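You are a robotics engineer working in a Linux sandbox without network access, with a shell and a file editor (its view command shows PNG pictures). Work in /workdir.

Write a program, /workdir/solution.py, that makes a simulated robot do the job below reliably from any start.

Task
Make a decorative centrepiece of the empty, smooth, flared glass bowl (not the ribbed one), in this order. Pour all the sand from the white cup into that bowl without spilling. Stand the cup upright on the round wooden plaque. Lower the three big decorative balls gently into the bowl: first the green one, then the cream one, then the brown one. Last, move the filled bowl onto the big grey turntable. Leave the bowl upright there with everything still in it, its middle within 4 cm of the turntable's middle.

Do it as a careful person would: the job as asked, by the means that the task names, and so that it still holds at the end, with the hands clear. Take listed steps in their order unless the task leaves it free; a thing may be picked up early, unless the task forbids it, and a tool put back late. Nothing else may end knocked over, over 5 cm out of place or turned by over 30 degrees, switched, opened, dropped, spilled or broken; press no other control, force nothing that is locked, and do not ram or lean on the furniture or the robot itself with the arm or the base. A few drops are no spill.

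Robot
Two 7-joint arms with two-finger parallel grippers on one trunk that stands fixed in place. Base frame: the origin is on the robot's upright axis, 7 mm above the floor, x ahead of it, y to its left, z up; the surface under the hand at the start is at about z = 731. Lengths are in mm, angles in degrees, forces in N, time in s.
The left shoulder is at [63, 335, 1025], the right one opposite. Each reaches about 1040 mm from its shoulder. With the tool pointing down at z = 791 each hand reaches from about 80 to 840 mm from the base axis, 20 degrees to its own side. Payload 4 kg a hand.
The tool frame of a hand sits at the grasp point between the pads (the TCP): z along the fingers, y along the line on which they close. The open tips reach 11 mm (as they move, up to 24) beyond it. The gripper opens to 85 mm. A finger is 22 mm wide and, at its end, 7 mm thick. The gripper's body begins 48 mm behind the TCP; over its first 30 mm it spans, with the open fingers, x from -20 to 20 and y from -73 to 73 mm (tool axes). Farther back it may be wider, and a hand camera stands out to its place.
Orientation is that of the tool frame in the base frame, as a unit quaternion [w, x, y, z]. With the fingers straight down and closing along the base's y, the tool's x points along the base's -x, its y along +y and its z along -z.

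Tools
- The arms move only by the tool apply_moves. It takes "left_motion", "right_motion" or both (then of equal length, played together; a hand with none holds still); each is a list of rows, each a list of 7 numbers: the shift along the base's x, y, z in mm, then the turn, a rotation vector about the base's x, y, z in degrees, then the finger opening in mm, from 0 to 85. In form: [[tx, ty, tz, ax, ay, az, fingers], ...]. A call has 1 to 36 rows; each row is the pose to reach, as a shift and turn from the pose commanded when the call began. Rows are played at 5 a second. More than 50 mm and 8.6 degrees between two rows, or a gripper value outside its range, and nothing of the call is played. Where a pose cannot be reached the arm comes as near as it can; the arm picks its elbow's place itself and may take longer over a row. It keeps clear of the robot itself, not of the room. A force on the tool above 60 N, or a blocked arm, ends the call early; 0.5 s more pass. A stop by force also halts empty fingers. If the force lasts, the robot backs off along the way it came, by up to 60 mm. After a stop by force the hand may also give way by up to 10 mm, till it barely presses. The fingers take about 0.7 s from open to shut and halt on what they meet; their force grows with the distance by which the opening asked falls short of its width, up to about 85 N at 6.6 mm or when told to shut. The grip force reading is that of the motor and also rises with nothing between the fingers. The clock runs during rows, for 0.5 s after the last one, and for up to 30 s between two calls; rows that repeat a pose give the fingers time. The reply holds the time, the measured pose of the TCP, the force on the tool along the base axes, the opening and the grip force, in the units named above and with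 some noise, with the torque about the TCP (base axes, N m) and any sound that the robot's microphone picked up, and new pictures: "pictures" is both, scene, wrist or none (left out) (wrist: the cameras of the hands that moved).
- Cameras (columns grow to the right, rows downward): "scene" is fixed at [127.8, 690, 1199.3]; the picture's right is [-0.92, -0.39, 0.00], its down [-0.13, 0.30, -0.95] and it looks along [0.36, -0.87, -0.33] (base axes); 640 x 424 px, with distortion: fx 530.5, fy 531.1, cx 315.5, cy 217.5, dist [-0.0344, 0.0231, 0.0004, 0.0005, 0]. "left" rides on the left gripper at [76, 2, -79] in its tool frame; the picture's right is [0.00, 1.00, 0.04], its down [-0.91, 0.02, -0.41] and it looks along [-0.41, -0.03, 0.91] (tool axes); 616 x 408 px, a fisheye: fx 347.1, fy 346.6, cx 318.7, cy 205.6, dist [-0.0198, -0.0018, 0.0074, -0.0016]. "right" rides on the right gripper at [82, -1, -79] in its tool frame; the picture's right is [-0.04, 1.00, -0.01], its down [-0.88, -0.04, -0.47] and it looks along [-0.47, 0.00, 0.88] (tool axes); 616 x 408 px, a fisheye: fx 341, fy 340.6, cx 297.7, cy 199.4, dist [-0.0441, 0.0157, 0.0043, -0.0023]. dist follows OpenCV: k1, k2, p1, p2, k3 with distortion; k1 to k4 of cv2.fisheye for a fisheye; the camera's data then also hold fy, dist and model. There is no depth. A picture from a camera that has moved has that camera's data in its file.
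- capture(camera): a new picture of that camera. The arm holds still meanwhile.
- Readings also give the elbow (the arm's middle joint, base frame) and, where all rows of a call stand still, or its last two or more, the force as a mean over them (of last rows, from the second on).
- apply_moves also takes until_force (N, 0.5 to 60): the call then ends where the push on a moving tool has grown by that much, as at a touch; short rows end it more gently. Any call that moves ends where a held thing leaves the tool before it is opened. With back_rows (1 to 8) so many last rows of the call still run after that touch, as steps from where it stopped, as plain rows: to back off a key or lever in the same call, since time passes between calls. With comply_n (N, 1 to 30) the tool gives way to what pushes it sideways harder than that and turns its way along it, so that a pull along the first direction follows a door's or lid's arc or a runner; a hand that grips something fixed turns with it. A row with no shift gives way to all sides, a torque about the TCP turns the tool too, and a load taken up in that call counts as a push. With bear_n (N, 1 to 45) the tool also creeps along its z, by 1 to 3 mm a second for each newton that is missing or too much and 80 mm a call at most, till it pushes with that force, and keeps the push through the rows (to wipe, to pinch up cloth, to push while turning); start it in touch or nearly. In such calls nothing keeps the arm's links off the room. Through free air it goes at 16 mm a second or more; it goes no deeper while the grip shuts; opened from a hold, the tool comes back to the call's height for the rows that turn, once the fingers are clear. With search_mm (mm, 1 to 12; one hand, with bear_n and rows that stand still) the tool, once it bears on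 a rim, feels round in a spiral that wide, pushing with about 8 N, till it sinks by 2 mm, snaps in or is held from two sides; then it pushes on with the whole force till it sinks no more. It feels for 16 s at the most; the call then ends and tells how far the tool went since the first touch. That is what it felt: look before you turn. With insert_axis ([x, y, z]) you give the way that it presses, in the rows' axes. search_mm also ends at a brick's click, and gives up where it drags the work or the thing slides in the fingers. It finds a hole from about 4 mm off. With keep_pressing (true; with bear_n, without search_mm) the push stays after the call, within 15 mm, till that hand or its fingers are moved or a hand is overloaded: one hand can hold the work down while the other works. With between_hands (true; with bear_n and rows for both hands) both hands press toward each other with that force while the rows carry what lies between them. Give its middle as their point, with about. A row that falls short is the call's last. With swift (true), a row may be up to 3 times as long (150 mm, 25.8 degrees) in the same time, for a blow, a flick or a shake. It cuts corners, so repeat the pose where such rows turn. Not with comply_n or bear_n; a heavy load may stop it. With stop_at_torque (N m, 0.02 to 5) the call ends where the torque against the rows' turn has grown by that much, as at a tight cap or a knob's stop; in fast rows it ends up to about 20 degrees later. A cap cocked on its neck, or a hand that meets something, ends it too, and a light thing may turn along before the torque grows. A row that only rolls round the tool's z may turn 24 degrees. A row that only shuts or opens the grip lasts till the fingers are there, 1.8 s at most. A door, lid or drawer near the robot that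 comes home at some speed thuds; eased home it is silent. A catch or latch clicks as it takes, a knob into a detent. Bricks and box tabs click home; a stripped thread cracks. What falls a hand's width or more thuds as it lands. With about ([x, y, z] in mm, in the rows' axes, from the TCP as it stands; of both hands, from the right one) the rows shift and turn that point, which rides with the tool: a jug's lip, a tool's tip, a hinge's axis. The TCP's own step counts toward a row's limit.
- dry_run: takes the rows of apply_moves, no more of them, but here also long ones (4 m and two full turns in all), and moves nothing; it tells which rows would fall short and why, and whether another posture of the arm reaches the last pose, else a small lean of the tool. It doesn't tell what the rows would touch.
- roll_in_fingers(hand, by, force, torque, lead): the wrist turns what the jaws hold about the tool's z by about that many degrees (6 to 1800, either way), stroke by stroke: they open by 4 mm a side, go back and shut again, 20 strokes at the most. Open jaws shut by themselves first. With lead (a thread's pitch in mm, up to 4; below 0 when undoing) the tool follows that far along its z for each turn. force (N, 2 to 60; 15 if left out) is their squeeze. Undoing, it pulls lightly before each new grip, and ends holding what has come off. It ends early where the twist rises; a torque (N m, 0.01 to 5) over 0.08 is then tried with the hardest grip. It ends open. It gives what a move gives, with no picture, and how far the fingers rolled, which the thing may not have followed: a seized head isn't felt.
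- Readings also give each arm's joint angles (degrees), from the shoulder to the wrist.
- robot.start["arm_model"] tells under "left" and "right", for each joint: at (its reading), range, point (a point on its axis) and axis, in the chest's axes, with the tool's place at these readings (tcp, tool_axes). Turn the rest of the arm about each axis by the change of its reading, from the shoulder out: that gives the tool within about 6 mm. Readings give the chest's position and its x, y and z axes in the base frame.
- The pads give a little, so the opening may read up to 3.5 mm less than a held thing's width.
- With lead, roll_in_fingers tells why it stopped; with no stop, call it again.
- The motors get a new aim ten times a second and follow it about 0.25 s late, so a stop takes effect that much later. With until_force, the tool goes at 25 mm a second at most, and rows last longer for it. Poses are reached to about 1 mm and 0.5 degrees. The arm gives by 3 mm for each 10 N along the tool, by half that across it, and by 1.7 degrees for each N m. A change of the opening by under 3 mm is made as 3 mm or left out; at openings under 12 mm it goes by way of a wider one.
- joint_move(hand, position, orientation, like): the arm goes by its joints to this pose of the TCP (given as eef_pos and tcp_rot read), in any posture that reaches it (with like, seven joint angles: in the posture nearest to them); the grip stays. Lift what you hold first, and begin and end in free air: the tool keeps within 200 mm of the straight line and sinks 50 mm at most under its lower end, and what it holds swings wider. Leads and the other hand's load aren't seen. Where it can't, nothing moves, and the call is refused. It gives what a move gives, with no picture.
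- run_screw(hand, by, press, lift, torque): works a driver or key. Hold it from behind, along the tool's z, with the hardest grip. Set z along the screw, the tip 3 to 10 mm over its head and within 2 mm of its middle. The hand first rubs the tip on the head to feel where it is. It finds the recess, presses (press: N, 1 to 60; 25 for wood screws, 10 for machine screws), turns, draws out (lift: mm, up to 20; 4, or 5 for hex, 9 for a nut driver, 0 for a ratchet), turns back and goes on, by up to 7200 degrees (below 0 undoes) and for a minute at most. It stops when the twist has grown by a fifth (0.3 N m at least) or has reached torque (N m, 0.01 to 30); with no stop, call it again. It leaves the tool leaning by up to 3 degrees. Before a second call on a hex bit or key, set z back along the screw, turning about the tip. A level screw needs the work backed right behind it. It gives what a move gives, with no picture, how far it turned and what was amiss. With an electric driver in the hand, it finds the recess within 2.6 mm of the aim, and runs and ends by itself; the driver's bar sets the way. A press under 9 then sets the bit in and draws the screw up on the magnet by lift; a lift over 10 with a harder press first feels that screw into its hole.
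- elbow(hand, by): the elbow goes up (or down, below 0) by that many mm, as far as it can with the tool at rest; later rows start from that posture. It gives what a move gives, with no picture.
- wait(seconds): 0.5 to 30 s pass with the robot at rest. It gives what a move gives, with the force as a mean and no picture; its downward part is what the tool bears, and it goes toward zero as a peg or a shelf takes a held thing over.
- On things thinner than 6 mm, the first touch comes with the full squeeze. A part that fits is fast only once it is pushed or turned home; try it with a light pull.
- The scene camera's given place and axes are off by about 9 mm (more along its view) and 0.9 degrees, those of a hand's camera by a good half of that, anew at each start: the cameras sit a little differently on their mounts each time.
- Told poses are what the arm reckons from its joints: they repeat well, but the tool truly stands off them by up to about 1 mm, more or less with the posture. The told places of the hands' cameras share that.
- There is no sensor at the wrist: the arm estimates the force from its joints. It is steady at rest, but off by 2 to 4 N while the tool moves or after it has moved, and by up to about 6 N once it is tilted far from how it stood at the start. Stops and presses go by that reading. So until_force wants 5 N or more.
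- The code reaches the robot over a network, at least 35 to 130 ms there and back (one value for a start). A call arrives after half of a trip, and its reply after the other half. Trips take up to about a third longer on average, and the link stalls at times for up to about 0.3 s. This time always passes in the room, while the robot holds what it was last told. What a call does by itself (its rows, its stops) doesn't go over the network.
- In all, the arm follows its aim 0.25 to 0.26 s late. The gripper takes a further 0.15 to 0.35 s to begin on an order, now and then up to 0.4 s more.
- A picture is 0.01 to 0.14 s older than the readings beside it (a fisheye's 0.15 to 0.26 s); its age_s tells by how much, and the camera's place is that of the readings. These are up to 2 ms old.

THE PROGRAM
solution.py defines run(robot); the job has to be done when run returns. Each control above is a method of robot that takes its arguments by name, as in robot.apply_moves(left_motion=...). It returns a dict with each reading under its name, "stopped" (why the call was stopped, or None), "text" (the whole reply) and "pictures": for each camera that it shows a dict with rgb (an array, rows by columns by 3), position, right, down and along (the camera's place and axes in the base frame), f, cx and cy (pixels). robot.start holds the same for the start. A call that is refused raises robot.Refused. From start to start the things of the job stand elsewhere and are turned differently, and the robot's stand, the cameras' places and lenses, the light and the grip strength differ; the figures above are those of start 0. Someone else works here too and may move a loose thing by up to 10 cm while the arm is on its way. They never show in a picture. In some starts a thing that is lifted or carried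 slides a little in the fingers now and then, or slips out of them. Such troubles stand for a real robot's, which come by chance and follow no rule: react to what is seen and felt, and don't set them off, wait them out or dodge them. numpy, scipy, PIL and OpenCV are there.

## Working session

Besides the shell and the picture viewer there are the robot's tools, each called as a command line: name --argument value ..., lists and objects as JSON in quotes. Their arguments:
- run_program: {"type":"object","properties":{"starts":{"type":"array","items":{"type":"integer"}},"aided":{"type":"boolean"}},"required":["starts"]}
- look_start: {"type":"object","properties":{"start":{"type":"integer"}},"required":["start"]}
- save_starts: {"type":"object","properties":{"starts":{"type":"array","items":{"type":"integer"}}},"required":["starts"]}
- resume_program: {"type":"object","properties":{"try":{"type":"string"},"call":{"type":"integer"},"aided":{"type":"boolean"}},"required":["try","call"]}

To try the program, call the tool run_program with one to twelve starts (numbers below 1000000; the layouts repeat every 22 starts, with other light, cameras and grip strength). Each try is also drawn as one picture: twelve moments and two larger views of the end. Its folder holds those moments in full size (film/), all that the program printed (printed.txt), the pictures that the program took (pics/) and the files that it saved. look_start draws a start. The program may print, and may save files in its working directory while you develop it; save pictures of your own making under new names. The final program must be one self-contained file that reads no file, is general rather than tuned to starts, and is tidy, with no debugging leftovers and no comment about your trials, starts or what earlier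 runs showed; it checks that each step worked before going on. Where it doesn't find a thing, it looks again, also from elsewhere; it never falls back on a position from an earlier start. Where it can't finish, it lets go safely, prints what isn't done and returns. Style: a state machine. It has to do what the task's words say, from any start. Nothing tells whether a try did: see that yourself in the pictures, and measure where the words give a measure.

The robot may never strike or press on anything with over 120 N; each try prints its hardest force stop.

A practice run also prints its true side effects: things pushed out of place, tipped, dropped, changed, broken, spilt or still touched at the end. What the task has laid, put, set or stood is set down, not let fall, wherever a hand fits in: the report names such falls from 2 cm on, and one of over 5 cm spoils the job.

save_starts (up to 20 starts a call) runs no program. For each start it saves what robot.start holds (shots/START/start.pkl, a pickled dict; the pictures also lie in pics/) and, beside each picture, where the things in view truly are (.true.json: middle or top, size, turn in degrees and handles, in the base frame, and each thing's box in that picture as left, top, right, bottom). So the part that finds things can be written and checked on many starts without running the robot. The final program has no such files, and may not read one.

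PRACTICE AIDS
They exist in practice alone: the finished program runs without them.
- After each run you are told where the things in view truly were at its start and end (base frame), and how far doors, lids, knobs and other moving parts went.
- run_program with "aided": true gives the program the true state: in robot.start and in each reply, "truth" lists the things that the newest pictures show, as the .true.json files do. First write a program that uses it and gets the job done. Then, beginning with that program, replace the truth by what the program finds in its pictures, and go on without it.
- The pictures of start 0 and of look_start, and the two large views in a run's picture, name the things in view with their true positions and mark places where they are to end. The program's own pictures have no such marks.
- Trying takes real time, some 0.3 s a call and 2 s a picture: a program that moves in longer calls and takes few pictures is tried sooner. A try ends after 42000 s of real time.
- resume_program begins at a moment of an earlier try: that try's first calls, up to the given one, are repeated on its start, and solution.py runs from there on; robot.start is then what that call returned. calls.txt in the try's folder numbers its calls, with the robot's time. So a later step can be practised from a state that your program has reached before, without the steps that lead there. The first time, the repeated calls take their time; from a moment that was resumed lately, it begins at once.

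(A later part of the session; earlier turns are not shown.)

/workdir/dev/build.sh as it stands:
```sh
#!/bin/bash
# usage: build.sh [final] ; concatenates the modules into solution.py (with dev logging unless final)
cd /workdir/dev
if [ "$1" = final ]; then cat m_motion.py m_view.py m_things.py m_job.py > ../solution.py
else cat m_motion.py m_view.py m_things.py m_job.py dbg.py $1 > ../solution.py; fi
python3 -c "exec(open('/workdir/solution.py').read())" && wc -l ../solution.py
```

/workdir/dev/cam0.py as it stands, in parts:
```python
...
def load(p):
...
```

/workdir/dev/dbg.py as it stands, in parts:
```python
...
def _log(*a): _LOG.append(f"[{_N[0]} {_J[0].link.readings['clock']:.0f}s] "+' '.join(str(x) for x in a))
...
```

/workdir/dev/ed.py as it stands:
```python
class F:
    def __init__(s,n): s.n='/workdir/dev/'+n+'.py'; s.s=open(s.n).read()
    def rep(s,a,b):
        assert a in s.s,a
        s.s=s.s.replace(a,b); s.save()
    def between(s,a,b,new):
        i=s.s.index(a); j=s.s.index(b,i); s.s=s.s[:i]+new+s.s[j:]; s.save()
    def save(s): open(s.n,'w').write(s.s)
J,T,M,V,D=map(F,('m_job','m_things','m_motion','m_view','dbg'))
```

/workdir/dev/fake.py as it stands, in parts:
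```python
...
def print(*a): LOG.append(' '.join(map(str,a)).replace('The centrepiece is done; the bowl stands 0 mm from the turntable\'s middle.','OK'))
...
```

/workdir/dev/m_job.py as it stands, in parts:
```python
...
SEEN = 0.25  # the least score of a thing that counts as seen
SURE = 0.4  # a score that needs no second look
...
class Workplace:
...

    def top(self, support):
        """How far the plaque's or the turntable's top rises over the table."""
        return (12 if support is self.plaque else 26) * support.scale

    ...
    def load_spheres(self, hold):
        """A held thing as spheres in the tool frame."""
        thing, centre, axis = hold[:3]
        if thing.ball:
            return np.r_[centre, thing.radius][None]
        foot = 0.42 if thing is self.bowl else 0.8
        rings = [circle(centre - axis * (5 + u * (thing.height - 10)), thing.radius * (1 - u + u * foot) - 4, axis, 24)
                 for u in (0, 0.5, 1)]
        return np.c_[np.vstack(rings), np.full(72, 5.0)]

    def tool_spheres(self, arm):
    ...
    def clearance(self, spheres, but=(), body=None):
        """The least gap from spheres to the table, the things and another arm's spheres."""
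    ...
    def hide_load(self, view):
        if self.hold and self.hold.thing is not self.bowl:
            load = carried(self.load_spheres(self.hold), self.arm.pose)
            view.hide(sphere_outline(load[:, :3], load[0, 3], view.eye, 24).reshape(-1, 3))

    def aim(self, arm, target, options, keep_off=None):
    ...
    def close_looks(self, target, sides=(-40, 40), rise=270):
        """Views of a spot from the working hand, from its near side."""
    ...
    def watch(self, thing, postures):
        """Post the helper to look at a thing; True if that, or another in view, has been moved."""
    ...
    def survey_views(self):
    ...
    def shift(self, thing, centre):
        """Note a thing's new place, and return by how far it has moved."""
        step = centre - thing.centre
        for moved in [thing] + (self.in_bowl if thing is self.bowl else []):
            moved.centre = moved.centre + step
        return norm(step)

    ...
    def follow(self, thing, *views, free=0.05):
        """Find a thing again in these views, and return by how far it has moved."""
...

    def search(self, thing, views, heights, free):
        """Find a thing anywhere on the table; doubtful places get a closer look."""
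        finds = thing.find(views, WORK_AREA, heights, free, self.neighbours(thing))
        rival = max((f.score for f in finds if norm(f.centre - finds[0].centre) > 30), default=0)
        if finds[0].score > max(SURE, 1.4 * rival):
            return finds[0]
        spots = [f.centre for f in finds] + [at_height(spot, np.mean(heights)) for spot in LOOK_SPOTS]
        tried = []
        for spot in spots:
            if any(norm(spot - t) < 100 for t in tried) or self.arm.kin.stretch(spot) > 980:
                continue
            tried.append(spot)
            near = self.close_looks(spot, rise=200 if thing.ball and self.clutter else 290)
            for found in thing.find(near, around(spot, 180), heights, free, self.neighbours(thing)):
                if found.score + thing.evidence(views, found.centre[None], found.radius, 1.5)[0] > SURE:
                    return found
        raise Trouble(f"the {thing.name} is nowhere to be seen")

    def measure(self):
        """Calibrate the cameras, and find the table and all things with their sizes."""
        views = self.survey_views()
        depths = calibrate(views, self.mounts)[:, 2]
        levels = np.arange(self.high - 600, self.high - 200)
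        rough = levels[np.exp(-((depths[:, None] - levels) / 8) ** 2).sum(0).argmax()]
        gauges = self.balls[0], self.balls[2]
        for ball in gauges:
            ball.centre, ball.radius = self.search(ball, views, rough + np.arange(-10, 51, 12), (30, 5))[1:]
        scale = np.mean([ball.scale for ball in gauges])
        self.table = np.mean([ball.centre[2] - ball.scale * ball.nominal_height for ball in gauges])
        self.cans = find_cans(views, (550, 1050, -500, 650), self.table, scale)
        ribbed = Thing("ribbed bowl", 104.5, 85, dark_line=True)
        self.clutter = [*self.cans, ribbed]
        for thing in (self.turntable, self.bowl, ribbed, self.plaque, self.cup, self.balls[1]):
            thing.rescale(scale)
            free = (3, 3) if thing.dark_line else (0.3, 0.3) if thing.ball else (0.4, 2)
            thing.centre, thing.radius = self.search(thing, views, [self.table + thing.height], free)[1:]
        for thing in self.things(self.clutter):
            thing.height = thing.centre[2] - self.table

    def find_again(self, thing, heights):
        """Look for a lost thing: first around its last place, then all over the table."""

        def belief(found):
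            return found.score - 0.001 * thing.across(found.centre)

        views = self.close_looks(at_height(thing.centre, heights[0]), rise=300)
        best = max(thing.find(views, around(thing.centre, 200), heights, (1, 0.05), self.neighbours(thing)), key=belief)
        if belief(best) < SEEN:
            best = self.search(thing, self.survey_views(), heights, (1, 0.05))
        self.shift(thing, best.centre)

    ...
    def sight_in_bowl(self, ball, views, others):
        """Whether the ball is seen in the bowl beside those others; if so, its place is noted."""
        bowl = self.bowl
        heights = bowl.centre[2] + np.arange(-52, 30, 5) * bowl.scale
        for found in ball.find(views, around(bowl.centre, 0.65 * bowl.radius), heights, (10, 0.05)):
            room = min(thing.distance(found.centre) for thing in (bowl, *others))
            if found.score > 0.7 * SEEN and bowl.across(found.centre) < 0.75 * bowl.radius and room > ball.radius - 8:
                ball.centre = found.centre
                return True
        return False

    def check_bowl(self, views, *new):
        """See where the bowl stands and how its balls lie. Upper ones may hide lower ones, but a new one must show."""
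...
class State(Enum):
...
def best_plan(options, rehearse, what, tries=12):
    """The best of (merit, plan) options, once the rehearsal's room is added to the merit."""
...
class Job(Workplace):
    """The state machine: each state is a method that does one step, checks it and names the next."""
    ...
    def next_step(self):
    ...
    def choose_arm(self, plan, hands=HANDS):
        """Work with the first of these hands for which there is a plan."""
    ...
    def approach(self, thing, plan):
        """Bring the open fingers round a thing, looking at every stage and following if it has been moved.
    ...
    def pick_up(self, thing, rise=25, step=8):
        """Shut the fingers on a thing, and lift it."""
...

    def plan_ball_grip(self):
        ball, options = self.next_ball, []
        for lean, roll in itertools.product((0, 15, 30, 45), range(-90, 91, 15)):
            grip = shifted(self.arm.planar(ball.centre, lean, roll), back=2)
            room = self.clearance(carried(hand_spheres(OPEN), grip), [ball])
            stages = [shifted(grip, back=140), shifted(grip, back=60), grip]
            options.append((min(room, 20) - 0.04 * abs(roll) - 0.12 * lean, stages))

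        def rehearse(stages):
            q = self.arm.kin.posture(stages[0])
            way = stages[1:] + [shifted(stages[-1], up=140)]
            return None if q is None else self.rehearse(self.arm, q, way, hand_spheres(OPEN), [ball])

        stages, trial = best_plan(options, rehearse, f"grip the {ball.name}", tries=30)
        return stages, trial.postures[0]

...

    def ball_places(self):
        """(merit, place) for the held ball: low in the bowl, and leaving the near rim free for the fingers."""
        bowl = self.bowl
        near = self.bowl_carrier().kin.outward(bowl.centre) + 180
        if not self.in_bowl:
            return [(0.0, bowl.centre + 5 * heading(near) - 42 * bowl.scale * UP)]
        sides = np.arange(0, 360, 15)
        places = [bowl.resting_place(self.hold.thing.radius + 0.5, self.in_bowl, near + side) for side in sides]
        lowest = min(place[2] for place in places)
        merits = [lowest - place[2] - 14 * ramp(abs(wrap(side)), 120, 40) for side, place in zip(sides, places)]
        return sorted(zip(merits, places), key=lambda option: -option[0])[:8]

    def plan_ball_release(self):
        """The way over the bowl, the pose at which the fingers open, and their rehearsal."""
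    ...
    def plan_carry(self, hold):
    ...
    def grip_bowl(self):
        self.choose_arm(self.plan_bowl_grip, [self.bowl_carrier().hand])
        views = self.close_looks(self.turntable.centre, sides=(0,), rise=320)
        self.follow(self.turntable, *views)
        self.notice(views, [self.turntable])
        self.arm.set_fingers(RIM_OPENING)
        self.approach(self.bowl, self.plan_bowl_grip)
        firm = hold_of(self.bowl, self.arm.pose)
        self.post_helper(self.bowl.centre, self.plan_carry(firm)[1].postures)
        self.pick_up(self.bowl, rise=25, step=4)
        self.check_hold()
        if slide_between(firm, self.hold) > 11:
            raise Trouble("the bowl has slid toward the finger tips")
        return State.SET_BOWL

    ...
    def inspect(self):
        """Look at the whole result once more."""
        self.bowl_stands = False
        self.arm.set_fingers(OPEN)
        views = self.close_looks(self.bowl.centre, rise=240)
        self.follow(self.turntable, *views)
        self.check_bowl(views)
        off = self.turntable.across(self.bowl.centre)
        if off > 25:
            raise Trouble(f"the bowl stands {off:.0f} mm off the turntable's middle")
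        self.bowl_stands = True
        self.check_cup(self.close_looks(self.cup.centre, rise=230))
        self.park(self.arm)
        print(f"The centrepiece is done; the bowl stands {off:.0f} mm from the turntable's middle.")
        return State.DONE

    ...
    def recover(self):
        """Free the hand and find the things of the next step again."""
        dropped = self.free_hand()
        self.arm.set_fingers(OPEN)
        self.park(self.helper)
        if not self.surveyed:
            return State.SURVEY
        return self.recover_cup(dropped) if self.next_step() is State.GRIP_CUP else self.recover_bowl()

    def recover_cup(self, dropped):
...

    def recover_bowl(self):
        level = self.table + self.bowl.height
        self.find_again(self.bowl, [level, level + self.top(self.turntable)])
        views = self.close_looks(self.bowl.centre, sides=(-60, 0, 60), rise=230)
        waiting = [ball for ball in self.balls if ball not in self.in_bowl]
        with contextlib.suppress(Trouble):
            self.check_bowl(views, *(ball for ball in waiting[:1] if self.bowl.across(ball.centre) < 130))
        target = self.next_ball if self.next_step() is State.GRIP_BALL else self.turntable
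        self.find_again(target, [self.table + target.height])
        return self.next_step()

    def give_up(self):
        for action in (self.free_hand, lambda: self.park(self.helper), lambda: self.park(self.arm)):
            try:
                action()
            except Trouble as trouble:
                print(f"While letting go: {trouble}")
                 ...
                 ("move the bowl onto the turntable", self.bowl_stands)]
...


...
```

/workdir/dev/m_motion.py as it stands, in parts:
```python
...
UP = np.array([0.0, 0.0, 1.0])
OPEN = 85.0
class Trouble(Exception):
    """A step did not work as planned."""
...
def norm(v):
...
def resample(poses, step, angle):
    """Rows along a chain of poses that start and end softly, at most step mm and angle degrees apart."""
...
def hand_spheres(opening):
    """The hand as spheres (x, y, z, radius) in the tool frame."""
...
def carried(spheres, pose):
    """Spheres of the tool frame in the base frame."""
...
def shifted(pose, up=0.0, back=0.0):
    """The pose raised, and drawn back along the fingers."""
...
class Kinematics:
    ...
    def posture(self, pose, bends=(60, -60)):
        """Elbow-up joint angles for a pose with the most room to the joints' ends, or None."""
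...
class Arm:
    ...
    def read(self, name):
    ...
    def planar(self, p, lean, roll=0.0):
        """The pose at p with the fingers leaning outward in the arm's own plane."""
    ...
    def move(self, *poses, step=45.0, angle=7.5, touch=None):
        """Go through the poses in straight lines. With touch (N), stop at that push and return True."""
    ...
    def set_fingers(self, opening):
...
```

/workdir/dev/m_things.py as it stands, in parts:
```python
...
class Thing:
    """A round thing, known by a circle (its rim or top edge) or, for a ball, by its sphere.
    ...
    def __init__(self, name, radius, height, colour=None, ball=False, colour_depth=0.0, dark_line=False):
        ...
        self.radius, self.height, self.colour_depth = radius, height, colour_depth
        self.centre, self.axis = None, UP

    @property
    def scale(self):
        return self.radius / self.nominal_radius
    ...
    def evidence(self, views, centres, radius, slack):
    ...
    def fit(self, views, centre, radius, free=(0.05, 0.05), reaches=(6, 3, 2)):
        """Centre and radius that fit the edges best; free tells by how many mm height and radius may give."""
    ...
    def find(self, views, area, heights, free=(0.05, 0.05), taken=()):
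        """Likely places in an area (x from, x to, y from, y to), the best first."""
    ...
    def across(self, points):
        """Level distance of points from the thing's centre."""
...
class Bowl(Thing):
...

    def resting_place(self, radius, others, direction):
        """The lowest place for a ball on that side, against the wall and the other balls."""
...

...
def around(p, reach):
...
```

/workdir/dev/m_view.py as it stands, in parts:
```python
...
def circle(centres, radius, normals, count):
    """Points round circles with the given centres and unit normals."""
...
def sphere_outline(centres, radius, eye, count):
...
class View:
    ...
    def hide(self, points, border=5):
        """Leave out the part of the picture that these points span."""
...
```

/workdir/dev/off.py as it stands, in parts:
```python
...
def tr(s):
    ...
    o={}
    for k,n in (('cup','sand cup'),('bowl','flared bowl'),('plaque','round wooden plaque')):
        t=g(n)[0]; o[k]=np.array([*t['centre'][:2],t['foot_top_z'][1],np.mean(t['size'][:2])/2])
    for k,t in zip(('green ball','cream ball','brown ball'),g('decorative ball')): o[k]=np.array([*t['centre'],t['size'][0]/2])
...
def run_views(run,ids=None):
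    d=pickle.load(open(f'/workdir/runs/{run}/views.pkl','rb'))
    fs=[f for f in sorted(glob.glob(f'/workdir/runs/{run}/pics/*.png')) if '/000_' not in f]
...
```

View /workdir/v/a.png

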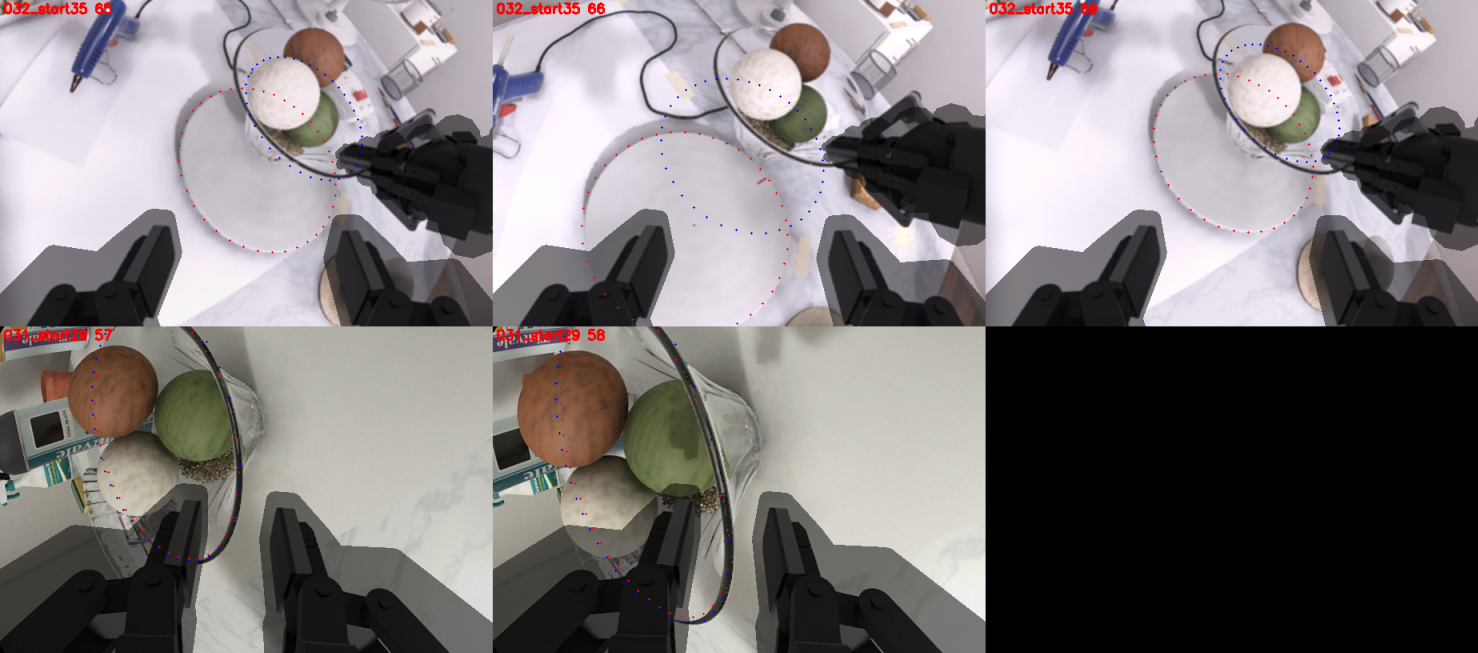

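```bash
cd /workdir/dev; cat > t16.py <<'E'
from off import *
import re
for f in sorted(glob.glob('/workdir/runs/03[12]_*/log.txt')):
    run=f.split('/')[3]; txt=open(f).read(); tail=txt[txt.rindex('STATE set_bowl'):]
    d=pickle.load(open(f'/workdir/runs/{run}/views.pkl','rb')); out=[]
    for m in re.finditer(r'\[(\d+) \d+s\]    find turntable v (\[.*?\]) .*? \[(.*?)\] r (\S+) err \[(.*?)\]',tail):
        n=int(m[1]); ids=eval(m[2]); c=np.array(m[3].split(),float); r=float(m[4]); e=np.array(m[5].split(),float); c[:2]-=e[:2]
        V=list(run_views(run,ids).values()); t=Thing('t',115.2,23,grey); t.radius=r
        T=[x for x in d['replies'] if x['n']==n][0]['truth']
        b=[x for x in T if x['name']=='flared bowl'][0]; bc=np.array([*b['centre'][:2],b['foot_top_z'][1]]); br=b['size'][0]/2; bh=b['foot_top_z'][1]-b['foot_top_z'][0]
        res=[]
        for k in range(2):
            if k:
                for v in V:
                    v.hide(np.vstack([circle(bc+u*bh*UP,w*br,UP,24) for u,w in ((-1,.42),(0,1),(.5,.7))]),border=3)
            fs=t.find(V,around(c,130),[c[2]]); cc,_=t.fit(V,c,r,reaches=(4,2.5,2))
            res.append(f'{t.evidence(V,cc[None],r,.8)[0]:.2f}/{max([x.score for x in fs if norm(x.centre-c)>10],default=0):.2f}/{norm(cc-c):.0f}')
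        out.append('>'.join(res))
    print(run[9:],' '.join(out))
E
python t16.py
```

```text
118 0.35/0.32/2>0.71/0.61/2 0.40/0.21/1>0.70/0.46/1 0.52/0.38/2>0.30/0.32/2
23 0.37/0.35/2>0.66/0.53/2 0.42/0.22/1>0.71/0.42/1 0.60/0.36/2>0.34/0.25/2
24 0.26/0.26/1>0.39/0.36/1 0.39/0.33/1>0.59/0.46/1 0.55/0.44/1>0.31/0.49/1
27 0.35/0.32/2>0.67/0.56/2 0.36/0.25/3>0.68/0.39/3 0.64/0.39/2>0.40/0.28/2
28 0.38/0.44/2>0.71/0.62/2 0.27/0.30/2>0.58/0.37/2 0.52/0.44/1>0.27/0.34/1
29 0.35/0.25/2>0.70/0.43/2 0.32/0.19/3>0.70/0.46/3 0.54/0.43/0>0.29/0.38/1
30 0.33/0.37/1>0.69/0.64/1 0.38/0.26/1>0.67/0.36/1 0.54/0.46/2>0.30/0.39/2
31 0.32/0.50/1>0.64/0.50/1 0.70/0.42/2>0.70/0.40/1 0.33/0.38/1>0.66/0.55/1 0.37/0.34/1>0.66/0.36/1 0.53/0.41/2>0.27/0.27/2
32 0.64/0.50/3>0.75/0.55/3 0.40/0.30/3>0.73/0.56/3 0.50/0.29/2>0.73/0.41/2 0.68/0.40/2>0.41/0.34/2
33 0.35/0.31/2>0.69/0.50/2 0.34/0.26/2>0.71/0.47/2 0.36/0.24/2>0.69/0.33/2 0.49/0.41/1>0.26/0.30/1
34 0.42/0.24/2>0.64/0.53/2 0.33/0.29/2>0.69/0.47/2 0.47/0.21/2>0.68/0.42/2 0.51/0.40/2>0.29/0.29/2
35 0.37/0.43/2>0.69/0.58/4 0.68/0.40/4>0.68/0.41/4 0.37/0.35/3>0.68/0.55/3 0.33/0.29/2>0.65/0.38/2 0.51/0.37/2>0.29/0.21/1
36 0.43/0.43/1>0.76/0.55/1
39 0.44/0.37/2>0.68/0.52/1 0.42/0.24/1>0.66/0.31/1 0.65/0.38/1>0.39/0.31/1
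40 0.58/0.51/3>0.67/0.55/3 0.34/0.29/3>0.68/0.42/3 0.33/0.23/3>0.70/0.38/3 0.60/0.43/3>0.34/0.33/3
46 0.30/0.30/3>0.43/0.40/3 0.30/0.25/0>0.60/0.39/0 0.55/0.41/1>0.29/0.44/1
```

```bash
cd /workdir/dev; tail -25 ../runs/032_start36/log.txt | cut -c1-150 | grep -v "   find .* ball"; cat > e5.py <<'E'
from ed import *
J.rep('''        return np.c_[np.vstack(rings), np.full(72, 5.0)]
''','''        balls = [[*centre + (ball.centre - thing.centre) @ hold.taken_at[1], ball.radius] for ball in self.riders(thing)]
        return np.vstack([np.c_[np.vstack(rings), np.full(72, 5.0)], *balls])
''')
J.rep('''    def top(self, support):''','''    def riders(self, thing):
        """The things that move along with this one."""
        return self.in_bowl if thing is self.bowl else []

    def top(self, support):''')
J.rep('''[thing] + (self.in_bowl if thing is self.bowl else []):''','''(thing, *self.riders(thing)):''')
J.rep('''        if self.hold and self.hold.thing is not self.bowl:
            load = carried(self.load_spheres(self.hold), self.arm.pose)
            view.hide(sphere_outline(load[:, :3], load[0, 3], view.eye, 24).reshape(-1, 3))
''','''        if self.hold:
            load = carried(self.load_spheres(self.hold), self.arm.pose)
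            view.hide(np.vstack([sphere_outline(sphere[:3], sphere[3], view.eye, 24) for sphere in load]))
''')
J.rep('''        self.follow(self.turntable, *views)
        self.check_bowl(views)
''','''        self.check_bowl(views)
        self.follow(self.turntable, *views)
''')
E
python e5.py; ./build.sh
```

```text
[231 422s]   plan carry the bowl margin 41 clear 71 qend [  9.  31.   1. 104.  -7.   6. -83.] 0.0s
[236 431s]    find turntable v [66] 0.25@0 0.25@148 0.23@160 0.19@26 [ 783.4 -220.8  796.4] r 122.0 
[236 431s]   sight turntable 0.35 moved 0.3 
[241 435s]   held flared bowl v [67, 68] 0.50 d [-1.2  0.9  0.6] tilt 0.6 err [-1.1 -0.1 -0.4] op 4.4 62.2
[241 435s]    find turntable v [67, 68] 0.36@0 0.23@138 0.19@17 0.12@96 [ 773.2 -228.3  796.4] r 122.0 
[241 435s]   sight turntable 0.36 moved 0.6 
[243 441s]   ! apply_moves ['touch'] [ 689.1 -240.8  887.5] [-0.7 -0.5 -1.6] 4.4
[243 441s]   lowered [-0.7 -0.1  0.4] F [-0.7 -0.5 -1.6] q [  7.3  34.8  -0.8 106.6  -7.3  -1.5 -81.7] rel bowl [ -20.5 -340.1  126.8]
[247 454s] STATE inspect
[254 466s]    find turntable v [69, 70] 0.49@0 0.35@22 0.33@15 0.31@37 [ 773.5 -228.   796.4] r 122.0 
[254 466s]   sight turntable 0.50 moved 0.4 
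[254 466s]    find flared bowl v [69, 70] 0.82@0 0.38@20 0.38@20 0.30@13 [ 772.8 -227.1  896.5] r 91.1 err [ 0.8 -0.1 -0.5]
[254 466s]   sight flared bowl 0.82 moved 1.3 err [ 0.8 -0.1 -0.5]
[254 466s]   inbowl brown ball True [ 43.4 -16.4 100.1] err [ 0.2 -0.4  0.7]
[254 466s]   inbowl cream ball True [ 2.6 38.4 89. ] err [ 0.4 -0.7 -0.4]
[254 466s]   inbowl green ball True [ -3.  -17.3  49.1] err [ 0.8 -0.4  0.6]
[260 480s]    find white cup v [71, 72] 0.84@0 0.38@11 [ 497.8 -363.4  875.1] r 37.4 err [ 0.8 -0.4  2.1]
[260 480s]   sight white cup 0.84 moved 2.1 err [ 0.8 -0.4  2.1]
[260 480s]    find wooden plaque v [71, 72] 0.68@0 0.47@8 [ 498.1 -363.1  779.6] r 61.2 err [ 1.1 -0.1 -0.4]
[260 480s]   sight wooden plaque 0.68 moved 1.0 err [ 1.1 -0.1 -0.4]
[261 484s] PRINT The centrepiece is done; the bowl stands 1 mm from the turntable's middle.
[261 484s] real 1081 cpu 37 MB 331
1991 ../solution.py
```

```bash
cd /workdir/dev; cat > drop2.py <<'E'

_rng=np.random.default_rng()
_lb=Job.lower_ball; _sb=Job.set_bowl
_DROP=set(_rng.choice(3,2,replace=False).tolist()); _BD=[_rng.uniform()<0.6]
def _lower(self):
    if len(self.in_bowl) in _DROP:
        _DROP.discard(len(self.in_bowl))
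        route,pose,trial=self.plan_ball_release(); self.watch(self.bowl,trial.postures); path=resample([self.arm.pose,*route],20,5); k=_rng.integers(3,len(path)); self.arm.move(*path[:k]); _log('DROP way',k,len(path))
        self.arm.set_fingers(OPEN); raise Trouble('ball dropped by hook')
    return _lb(self)
def _set(self):
    if _BD[0]:
        _BD[0]=False
        (az,way),_=self.plan_carry(self.hold); self.arm.move(way[0],step=8,angle=2)
        if _rng.uniform()<0.5: self.arm.move(*way[1:-1],step=16,angle=3)
        self.arm.set_fingers(40); raise Trouble('bowl dropped by hook')
    return _sb(self)
Job.lower_ball=_lower; Job.set_bowl=_set
E
./build.sh drop2.py
```

```text
2009 ../solution.py
```

run_program --starts '[41,42,43,44,45,47]' --aided true

```text
start 41: the program ran to its end; ended at 705 s after 390 calls; force stops 0; side effects: orb on the floor; orb was dropped, not set down; orb was dropped, not set down; decorative ball was let fall 7 cm into its place; picture: runs/033_start41/film.png
truly, at the start (base frame, mm): sand cup middle [502.0, 228.0, 761.0], turned -7.0 degrees; flared bowl middle [689.0, 175.0, 766.0], turned -83.0 degrees; round wooden plaque middle [514.0, -214.0, 727.0], turned -75.0 degrees; decorative ball middle [533.0, 130.0, 753.0], turned 35.0 degrees; decorative ball middle [402.0, 66.0, 753.0], turned -112.0 degrees; decorative ball middle [437.0, -41.0, 753.0], turned 78.0 degrees; turntable top [713.0, -136.0, 747.0], turned -83.0 degrees; turntable plate middle [713.0, -136.0, 742.0], turned to -0.0 degrees (shut 0.0, open 360.0)
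truly, at the end (base frame, mm): sand cup middle [515.0, -215.0, 773.0], turned 5.0 degrees; flared bowl middle [690.0, 175.0, 766.0], turned -83.0 degrees; round wooden plaque middle [514.0, -214.0, 727.0], turned -75.0 degrees; decorative ball middle [687.0, 157.0, 768.0], turned 49.0 degrees; decorative ball middle [697.0, 210.0, 802.0], turned -35.0 degrees; decorative ball middle [-1201.0, -1631.0, 41.0], turned 173.0 degrees; turntable top [713.0, -136.0, 747.0], turned -83.0 degrees
truly, parts that move: turntable plate turns from 0 (shut) to 360 (open) degrees: -0 at the start, -0 to -0 on the way, -0 at the end; black can trigger turns from 0 (shut) to 17 (open) degrees: -0 at the start, -0 to -0 on the way, -0 at the end; outlet switch turns from -14 (shut) to 14 (open) degrees: 14 at the start, 14 to 14 on the way, 14 at the end; loaded glue stick slides from 0 (shut) to 94 (open) mm: 28.2 at the start, 28.2 to 28.2 on the way, 28.2 at the end; glue gun trigger turns from 0 (shut) to 18 (open) degrees: -0 at the start, -0 to -0 on the way, -0 at the end; wire stand turns from 0 (shut) to 60 (open) degrees: 0 at the start, 0 to 0 on the way, 0 at the end; gold can trigger turns from 0 (shut) to 17 (open) degrees: -0 at the start, -0 to -0 on the way, -0 at the end; desk fan speed dial turns from 0 (shut) to 120 (open) degrees: 0 at the start, 0 to 0 on the way, 0 at the end
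LOWER_BALL: ball dropped by hook
LOWER_BALL: ball dropped by hook
GRIP_BALL: the fingers met something on their way to the brown ball
GRIP_BALL: the brown ball is not in the fingers
GRIP_BALL: the fingers met something on their way to the brown ball
GRIP_BALL: the brown ball is not to be seen where it was
Not done: lower the brown ball into the bowl; move the bowl onto the turntable

start 42: the program ran to its end; ended at 806 s after 441 calls; force stops 0; side effects: none; picture: runs/033_start42/film.png
truly, at the start (base frame, mm): sand cup middle [495.0, 259.0, 772.0], turned -111.0 degrees; flared bowl middle [700.0, -7.0, 776.0], turned 172.0 degrees; round wooden plaque middle [366.0, -404.0, 736.0], turned 110.0 degrees; decorative ball middle [533.0, 104.0, 763.0], turned -85.0 degrees; decorative ball middle [431.0, 83.0, 763.0], turned 95.0 degrees; decorative ball middle [458.0, -197.0, 763.0], turned -120.0 degrees; turntable top [681.0, -269.0, 757.0], turned -94.0 degrees
truly, at the end (base frame, mm): sand cup middle [363.0, -405.0, 783.0], turned -111.0 degrees; flared bowl middle [680.0, -271.0, 802.0], turned 104.0 degrees; round wooden plaque middle [366.0, -404.0, 736.0], turned 110.0 degrees; decorative ball middle [689.0, -287.0, 804.0], turned -152.0 degrees; decorative ball middle [645.0, -256.0, 841.0], turned -176.0 degrees; decorative ball middle [708.0, -240.0, 846.0], turned 172.0 degrees; turntable top [681.0, -269.0, 756.0], turned 148.0 degrees
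truly, parts that move: turntable plate turns from 0 (shut) to 360 (open) degrees: -0 at the start, -4.5 to 243 on the way, 241.5 at the end; black can trigger turns from 0 (shut) to 17 (open) degrees: -0 at the start, -0 to -0 on the way, -0 at the end; loaded glue stick slides from 0 (shut) to 97 (open) mm: 29 at the start, 29 to 29 on the way, 29 at the end; glue gun trigger turns from 0 (shut) to 18 (open) degrees: -0 at the start, -0 to -0 on the way, -0 at the end; wire stand turns from 0 (shut) to 60 (open) degrees: 0 at the start, 0 to 0 on the way, 0 at the end; outlet switch turns from -14 (shut) to 14 (open) degrees: 14 at the start, 14 to 14 on the way, 14 at the end
LOWER_BALL: ball dropped by hook
LOWER_BALL: ball dropped by hook
SET_BOWL: bowl dropped by hook
GRIP_BOWL: there is no clear way to grip the bowl
The centrepiece is done; the bowl stands 2 mm from the turntable's middle.

start 43: the program ran to its end; ended at 535 s after 263 calls; force stops 0; side effects: orb was dropped, not set down; orb was dropped, not set down; decorative ball was let fall 10 cm into its place; decorative ball was let fall 6 cm into its place; picture: runs/033_start43/film.png
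truly, at the start (base frame, mm): sand cup middle [532.0, 427.0, 752.0], turned 179.0 degrees; flared bowl middle [698.0, 54.0, 757.0], turned -92.0 degrees; round wooden plaque middle [501.0, -271.0, 718.0], turned 20.0 degrees; decorative ball middle [543.0, 260.0, 744.0], turned 45.0 degrees; decorative ball middle [391.0, 58.0, 744.0], turned -23.0 degrees; decorative ball middle [417.0, -129.0, 744.0], turned -49.0 degrees; turntable top [679.0, -256.0, 738.0], turned -92.0 degrees; ribbed bowl middle [702.0, 251.0, 754.0], turned -92.0 degrees
truly, at the end (base frame, mm): sand cup middle [501.0, -275.0, 764.0], turned 175.0 degrees; flared bowl middle [679.0, -255.0, 781.0], turned -115.0 degrees; round wooden plaque middle [501.0, -271.0, 718.0], turned 20.0 degrees; decorative ball middle [676.0, -273.0, 784.0], turned 4.0 degrees; decorative ball middle [671.0, -220.0, 819.0], turned -84.0 degrees; decorative ball middle [721.0, -258.0, 826.0], turned 13.0 degrees; turntable top [679.0, -256.0, 738.0], turned -92.0 degrees
truly, parts that move: turntable plate turns from 0 (shut) to 360 (open) degrees: 0 at the start, -0.7 to 0 on the way, -0.7 at the end; outlet switch turns from -14 (shut) to 14 (open) degrees: 14 at the start, 14 to 14 on the way, 14 at the end; black can trigger turns from 0 (shut) to 17 (open) degrees: -0 at the start, -0 to -0 on the way, -0 at the end; loaded glue stick slides from 0 (shut) to 93 (open) mm: 28 at the start, 28 to 28 on the way, 28 at the end; wire stand turns from 0 (shut) to 60 (open) degrees: 0 at the start, 0 to 0 on the way, 0 at the end; glue gun trigger turns from 0 (shut) to 18 (open) degrees: -0 at the start, -0 to -0 on the way, -0 at the end; gold can trigger turns from 0 (shut) to 17 (open) degrees: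 -0 at the start, -0 to -0 on the way, -0 at the end
LOWER_BALL: ball dropped by hook
LOWER_BALL: ball dropped by hook
The centrepiece is done; the bowl stands 0 mm from the turntable's middle.

start 44: the program ran to its end; ended at 676 s after 380 calls; force stops 0; side effects: orb was dropped, not set down; decorative ball was let fall 8 cm into its place; picture: runs/033_start44/film.png
truly, at the start (base frame, mm): sand cup middle [356.0, 110.0, 773.0], turned -59.0 degrees; flared bowl middle [702.0, 85.0, 777.0], turned -89.0 degrees; round wooden plaque middle [468.0, -310.0, 737.0], turned 144.0 degrees; decorative ball middle [499.0, 85.0, 764.0], turned -19.0 degrees; decorative ball middle [397.0, -9.0, 764.0], turned -86.0 degrees; decorative ball middle [438.0, -167.0, 764.0], turned -60.0 degrees; turntable top [699.0, -238.0, 757.0], turned -89.0 degrees
truly, at the end (base frame, mm): sand cup middle [470.0, -306.0, 784.0], turned -26.0 degrees; flared bowl middle [706.0, -239.0, 803.0], turned -112.0 degrees; round wooden plaque middle [468.0, -310.0, 737.0], turned 144.0 degrees; decorative ball middle [701.0, -255.0, 802.0], turned -19.0 degrees; decorative ball middle [689.0, -205.0, 843.0], turned -118.0 degrees; decorative ball middle [747.0, -237.0, 846.0], turned -122.0 degrees; turntable top [699.0, -238.0, 757.0], turned -95.0 degrees
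truly, parts that move: black can trigger turns from 0 (shut) to 17 (open) degrees: -0 at the start, -0 to -0 on the way, -0 at the end; turntable plate turns from 0 (shut) to 360 (open) degrees: 0 at the start, -7 to 0 on the way, -7 at the end; loaded glue stick slides from 0 (shut) to 97 (open) mm: 29.2 at the start, 29.2 to 29.2 on the way, 29.2 at the end; wire stand turns from 0 (shut) to 60 (open) degrees: 0 at the start, 0 to 0 on the way, 0 at the end; glue gun trigger turns from 0 (shut) to 18 (open) degrees: -0 at the start, -0 to -0 on the way, -0 at the end; outlet switch turns from -14 (shut) to 14 (open) degrees: 14 at the start, 14 to 14 on the way, 14 at the end; gold can trigger turns from 0 (shut) to 17 (open) degrees: -0 at the start, -0 to -0 on the way, -0 at the end
LOWER_BALL: ball dropped by hook
LOWER_BALL: ball dropped by hook
SET_BOWL: bowl dropped by hook
The centrepiece is done; the bowl stands 7 mm from the turntable's middle.

start 45: the program ran to its end; ended at 803 s after 460 calls; force stops 0; side effects: orb was dropped, not set down; decorative ball was let fall 5 cm into its place; picture: runs/033_start45/film.png
truly, at the start (base frame, mm): sand cup middle [521.0, 453.0, 832.0], turned -45.0 degrees; flared bowl middle [798.0, 64.0, 836.0], turned -93.0 degrees; round wooden plaque middle [502.0, -293.0, 794.0], turned -35.0 degrees; decorative ball middle [552.0, 124.0, 823.0], turned -155.0 degrees; decorative ball middle [483.0, -4.0, 823.0], turned -79.0 degrees; decorative ball middle [505.0, -136.0, 823.0], turned -93.0 degrees; turntable top [768.0, -276.0, 815.0], turned -93.0 degrees
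truly, at the end (base frame, mm): sand cup middle [501.0, -291.0, 844.0], turned -24.0 degrees; flared bowl middle [768.0, -275.0, 863.0], turned -122.0 degrees; round wooden plaque middle [502.0, -293.0, 794.0], turned -35.0 degrees; decorative ball middle [759.0, -290.0, 861.0], turned -161.0 degrees; decorative ball middle [775.0, -237.0, 903.0], turned -88.0 degrees; decorative ball middle [807.0, -298.0, 911.0], turned -87.0 degrees; turntable top [768.0, -276.0, 815.0], turned -140.0 degrees
truly, parts that move: turntable plate turns from 0 (shut) to 360 (open) degrees: 0 at the start, -62.6 to 0 on the way, -47.4 at the end; outlet switch turns from -14 (shut) to 14 (open) degrees: 14 at the start, 14 to 14 on the way, 14 at the end; black can trigger turns from 0 (shut) to 17 (open) degrees: -0 at the start, -0 to -0 on the way, -0 at the end; loaded glue stick slides from 0 (shut) to 103 (open) mm: 30.8 at the start, 30.8 to 30.8 on the way, 30.8 at the end; wire stand turns from 0 (shut) to 60 (open) degrees: 0.4 at the start, 0.3 to 0.4 on the way, 0.3 at the end; glue gun trigger turns from 0 (shut) to 18 (open) degrees: -0 at the start, -0 to -0 on the way, -0 at the end
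STAND_CUP: stopped in row 18 (left hand): the held thing left the tool; the commanded pose is now the measured one
LOWER_BALL: ball dropped by hook
LOWER_BALL: ball dropped by hook
GRIP_BOWL: the bowl has slid toward the finger tips
SET_BOWL: bowl dropped by hook
The centrepiece is done; the bowl stands 1 mm from the turntable's middle.

start 47: the program ran to its end; ended at 562 s after 304 calls; force stops 0; side effects: orb was dropped, not set down; decorative ball was let fall 8 cm into its place; picture: runs/033_start47/film.png
truly, at the start (base frame, mm): sand cup middle [290.0, 545.0, 852.0], turned -24.0 degrees; flared bowl middle [724.0, 153.0, 857.0], turned -84.0 degrees; round wooden plaque middle [429.0, -296.0, 814.0], turned -10.0 degrees; decorative ball middle [539.0, 233.0, 843.0], turned 111.0 degrees; decorative ball middle [416.0, 81.0, 843.0], turned -75.0 degrees; decorative ball middle [557.0, -143.0, 843.0], turned 161.0 degrees; turntable top [749.0, -197.0, 836.0], turned -84.0 degrees
truly, at the end (base frame, mm): sand cup middle [433.0, -298.0, 865.0], turned -44.0 degrees; flared bowl middle [750.0, -197.0, 885.0], turned -107.0 degrees; round wooden plaque middle [429.0, -296.0, 814.0], turned -10.0 degrees; decorative ball middle [739.0, -215.0, 889.0], turned 101.0 degrees; decorative ball middle [753.0, -156.0, 928.0], turned -137.0 degrees; decorative ball middle [793.0, -215.0, 936.0], turned 93.0 degrees; turntable top [749.0, -197.0, 836.0], turned -85.0 degrees
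truly, parts that move: turntable plate turns from 0 (shut) to 360 (open) degrees: 0 at the start, -2.3 to 0 on the way, -0.6 at the end; outlet switch turns from -14 (shut) to 14 (open) degrees: 14 at the start, 14 to 14 on the way, 14 at the end; black can trigger turns from 0 (shut) to 17 (open) degrees: -0 at the start, -0 to -0 on the way, -0 at the end; loaded glue stick slides from 0 (shut) to 106 (open) mm: 31.7 at the start, 31.7 to 31.7 on the way, 31.7 at the end; wire stand turns from 0 (shut) to 60 (open) degrees: 0.3 at the start, 0.3 to 0.3 on the way, 0.3 at the end; glue gun trigger turns from 0 (shut) to 18 (open) degrees: -0 at the start, -0 to -0 on the way, -0 at the end
LOWER_BALL: ball dropped by hook
LOWER_BALL: ball dropped by hook
The centrepiece is done; the bowl stands 1 mm from the turntable's middle.
```

```bash
cd /workdir; grep "DROP" runs/033_*/log.txt | cut -c6-80; awk '/DROP/{n++} n>=2' runs/033_start41/log.txt | grep -v "   find\|  plan\|inbowl\|sight flared\|sight turnt\|sight wood\|sight white" | cut -c1-150 | awk '/TRUE moved/{k++; if(k%4) next} {print}' | head -70
```

```text
033_start41/log.txt:[142 286s] DROP way 27 28
033_start41/log.txt:[187 371s] DROP way 19 26
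033_start42/log.txt:[104 213s] DROP way 7 17
033_start42/log.txt:[184 343s] DROP way 13 20
033_start43/log.txt:[105 226s] DROP way 16 20
033_start43/log.txt:[150 313s] DROP way 20 22
033_start44/log.txt:[105 217s] DROP way 4 17
033_start44/log.txt:[235 418s] DROP way 26 28
033_start45/log.txt:[155 315s] DROP way 4 20
033_start45/log.txt:[237 438s] DROP way 20 24
033_start47/log.txt:[112 240s] DROP way 9 17
033_start47/log.txt:[227 423s] DROP way 24 27
[187 371s] DROP way 19 26
[188 373s]   ! apply_moves ['heard: thud'] [630.   88.9 894.4] [-1.1  0.6  0.3] 85.3
[188 373s] TRUE slid brown ball apply_moves [ -8.5 -83.3 127.7] tilt 25 op 85.3 0.1
[188 373s] PRINT LOWER_BALL: ball dropped by hook
[188 373s] STATE recover
[189 375s]   ! wait ['heard: thud, thud'] [630.   88.8 894.4] [-1.2  0.6  0.3] 85.3
[191 380s] TRUE moved decorative ball joint_move [-1070. -1515.    41.] by 689 tcp [630.  89. 894.]
[247 485s] STATE grip_ball
[252 496s]   sight brown ball 0.32 moved 14.0 err [ -87.3 -637.9  -17.3]
[255 498s]   sight brown ball 0.29 moved 1.0 err [ -86.3 -638.   -17.4]
[258 501s]   sight brown ball 0.28 moved 42.0 err [ -52.5 -613.   -17.4]
[262 505s]   sight brown ball 0.32 moved 8.5 err [ -55.3 -605.   -17.4]
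[265 508s]   sight brown ball 0.29 moved 0.9 err [ -56.1 -605.5  -17.3]
[266 512s]   ! apply_moves ['touch'] [ 631.4 -449.1  759.1] [-0.7  0.2  2.4] 85.7
[266 512s] PRINT GRIP_BALL: the fingers met something on their way to the brown ball
[266 512s] STATE recover
[291 553s] STATE grip_ball
[295 558s]   sight brown ball 0.30 moved 2.3 err [ -91.1 -638.1  -17. ]
[298 561s]   sight brown ball 0.29 moved 45.8 err [ -53.5 -612.   -17. ]
[302 566s]   sight brown ball 0.32 moved 7.3 err [ -56.5 -605.3  -17. ]
[305 568s]   sight brown ball 0.30 moved 6.1 err [ -50.7 -607.4  -17. ]
[308 573s]   sight brown ball 0.20 moved 1.3 err [ -50.7 -608.7  -17. ]
[311 578s] PRINT GRIP_BALL: the brown ball is not in the fingers
[311 578s] STATE recover
[336 621s] STATE grip_ball
[340 627s]   sight brown ball 0.31 moved 10.6 err [ -85.6 -636.4  -17.5]
[343 629s]   sight brown ball 0.25 moved 1.5 err [ -85.1 -637.8  -17.5]
[344 634s]   ! apply_moves ['touch'] [ 602.5 -480.2  759.1] [ 0.2 -1.   2.5] 85.7
[344 634s] PRINT GRIP_BALL: the fingers met something on their way to the brown ball
[344 634s] STATE recover
[369 675s] STATE grip_ball
[373 681s]   sight brown ball 0.33 moved 7.9 err [ -85.5 -636.5  -15.6]
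[376 684s]   sight brown ball 0.31 moved 6.1 err [ -79.6 -638.1  -15.6]
[380 688s]   sight brown ball 0.32 moved 6.0 err [ -85.5 -636.5  -15.6]
[383 691s]   sight brown ball 0.31 moved 5.5 err [ -80.2 -638.   -15.6]
[386 696s]   sight brown ball NONE
[386 696s] PRINT GRIP_BALL: the brown ball is not to be seen where it was
[386 696s] STATE give_up
[390 705s] PRINT Not done: lower the brown ball into the bowl; move the bowl onto the turntable
[390 705s] real 935 cpu 39 MB 341
```

```bash
cd /workdir/dev; cp m_*.py ../bak/; cat > e5.py <<'E'
from ed import *
T.rep('''        self.centre, self.axis = None, UP

''','''        self.centre, self.axis = None, UP
        self.first_score = 0.0

''')
J.rep('''            ball.centre, ball.radius = self.search(ball, views, rough + np.arange(-10, 51, 12), (30, 5))[1:]''',
'''            heights = rough + np.arange(-10, 51, 12)
            ball.first_score, ball.centre, ball.radius = self.search(ball, views, heights, (30, 5))''')
J.rep('''            thing.centre, thing.radius = self.search(thing, views, [self.table + thing.height], free)[1:]''',
'''            thing.first_score, thing.centre, thing.radius = self.search(thing, views, [self.table + thing.height], free)''')
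J.rep('''        if belief(best) < SEEN:
            best = self.search(thing, self.survey_views(), heights, (1, 0.05))
''','''        needed = max(SEEN, 0.55 * thing.first_score)
        if belief(best) < needed:
            best = self.search(thing, self.survey_views(), heights, (1, 0.05), needed)
''')
J.rep('''def search(self, thing, views, heights, free):''','''def search(self, thing, views, heights, free, needed=0.0):''')
J.rep('''if finds[0].score > max(SURE, 1.4 * rival):''','''if finds[0].score > max(SURE, needed, 1.4 * rival):''')
J.rep('''                if found.score + thing.evidence(views, found.centre[None], found.radius, 1.5)[0] > SURE:''',
'''                if found.score > max(needed, SURE - thing.evidence(views, found.centre[None], found.radius, 1.5)[0]):''')
T.rep('''    def resting_place(''','''    def surrounds(self, centre):
        """Whether a ball there is inside, rather than under the overhang."""
        return self.across(centre) < 0.75 * self.radius

    def resting_place(''')
J.rep('bowl.across(found.centre) < 0.75 * bowl.radius','bowl.surrounds(found.centre)')
J.between('    def plan_ball_grip(','    def ball_places','''    def ball_opening(self, ball):
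        """How far the fingers open round a ball; the bowl leaves them little room."""
        return 2 * ball.radius + 6 if self.bowl.surrounds(ball.centre) else OPEN

    def plan_ball_grip(self):
        ball, options = self.next_ball, []
        hand = hand_spheres(self.ball_opening(ball))
        backs = (2, 7) if self.bowl.surrounds(ball.centre) else (2,)
        for lean, roll, back in itertools.product((0, 15, 30, 45), range(-90, 91, 15), backs):
            grip = shifted(self.arm.planar(ball.centre, lean, roll), back=back)
            room = self.clearance(carried(hand, grip), [ball])
            stages = [shifted(grip, back=140), shifted(grip, back=60), grip]
            options.append((min(room, 20) - 0.04 * abs(roll) - 0.12 * lean - 0.5 * back, stages))

        def rehearse(stages):
            q = self.arm.kin.posture(stages[0])
            way = stages[1:] + [shifted(stages[-1], up=max(self.table + 175 - ball.centre[2], 60))]
            return None if q is None else self.rehearse(self.arm, q, way, hand, [ball])

        stages, trial = best_plan(options, rehearse, f"grip the {ball.name}", tries=30)
        return stages, trial.postures[0]

    def grip_ball(self):
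        ball = self.next_ball
        self.choose_arm(self.plan_ball_grip)
        self.arm.set_fingers(self.ball_opening(ball))
        self.approach(ball, self.plan_ball_grip)
        self.pick_up(ball)
        return State.LOWER_BALL

''')
J.rep('''        return self.recover_cup(dropped) if self.next_step() is State.GRIP_CUP else self.recover_bowl()
''','''        return self.recover_cup(dropped) if self.next_step() is State.GRIP_CUP else self.recover_bowl(dropped)
''')
J.between('    def recover_bowl(','    def give_up','''    def recover_bowl(self, dropped):
        """Find the bowl and what is needed next. A ball that fell into the bowl is taken up and lowered anew."""
        level = self.table + self.bowl.height
        self.find_again(self.bowl, [level, level + self.top(self.turntable)])
        views = self.close_looks(self.bowl.centre, sides=(-60, 0, 60), rise=230)
        waiting = [ball for ball in self.balls if ball not in self.in_bowl][:1]
        with contextlib.suppress(Trouble):
            self.check_bowl(views, *(ball for ball in waiting if self.bowl.across(ball.centre) < 130))
        if dropped and waiting and waiting[0] in self.in_bowl:
            self.in_bowl.remove(waiting[0])
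            return State.GRIP_BALL
        target = self.next_ball if self.next_step() is State.GRIP_BALL else self.turntable
        self.find_again(target, [self.table + target.height])
        return self.next_step()

''')
E
python e5.py; cat > drop3.py <<'E'

_rng=np.random.default_rng()
_lb=Job.lower_ball; _DROP={0,1,2}
def _lower(self):
    if len(self.in_bowl) in _DROP:
        _DROP.discard(len(self.in_bowl))
        route,pose,trial=self.plan_ball_release(); self.watch(self.bowl,trial.postures); path=resample([self.arm.pose,*route],20,5); k=len(path)-_rng.integers(0,3); self.arm.move(*path[:k]); _log('DROP way',k,len(path))
        self.arm.set_fingers(OPEN); raise Trouble('ball dropped by hook')
    return _lb(self)
Job.lower_ball=_lower
E
./build.sh drop3.py
```

```text
2018 ../solution.py
```

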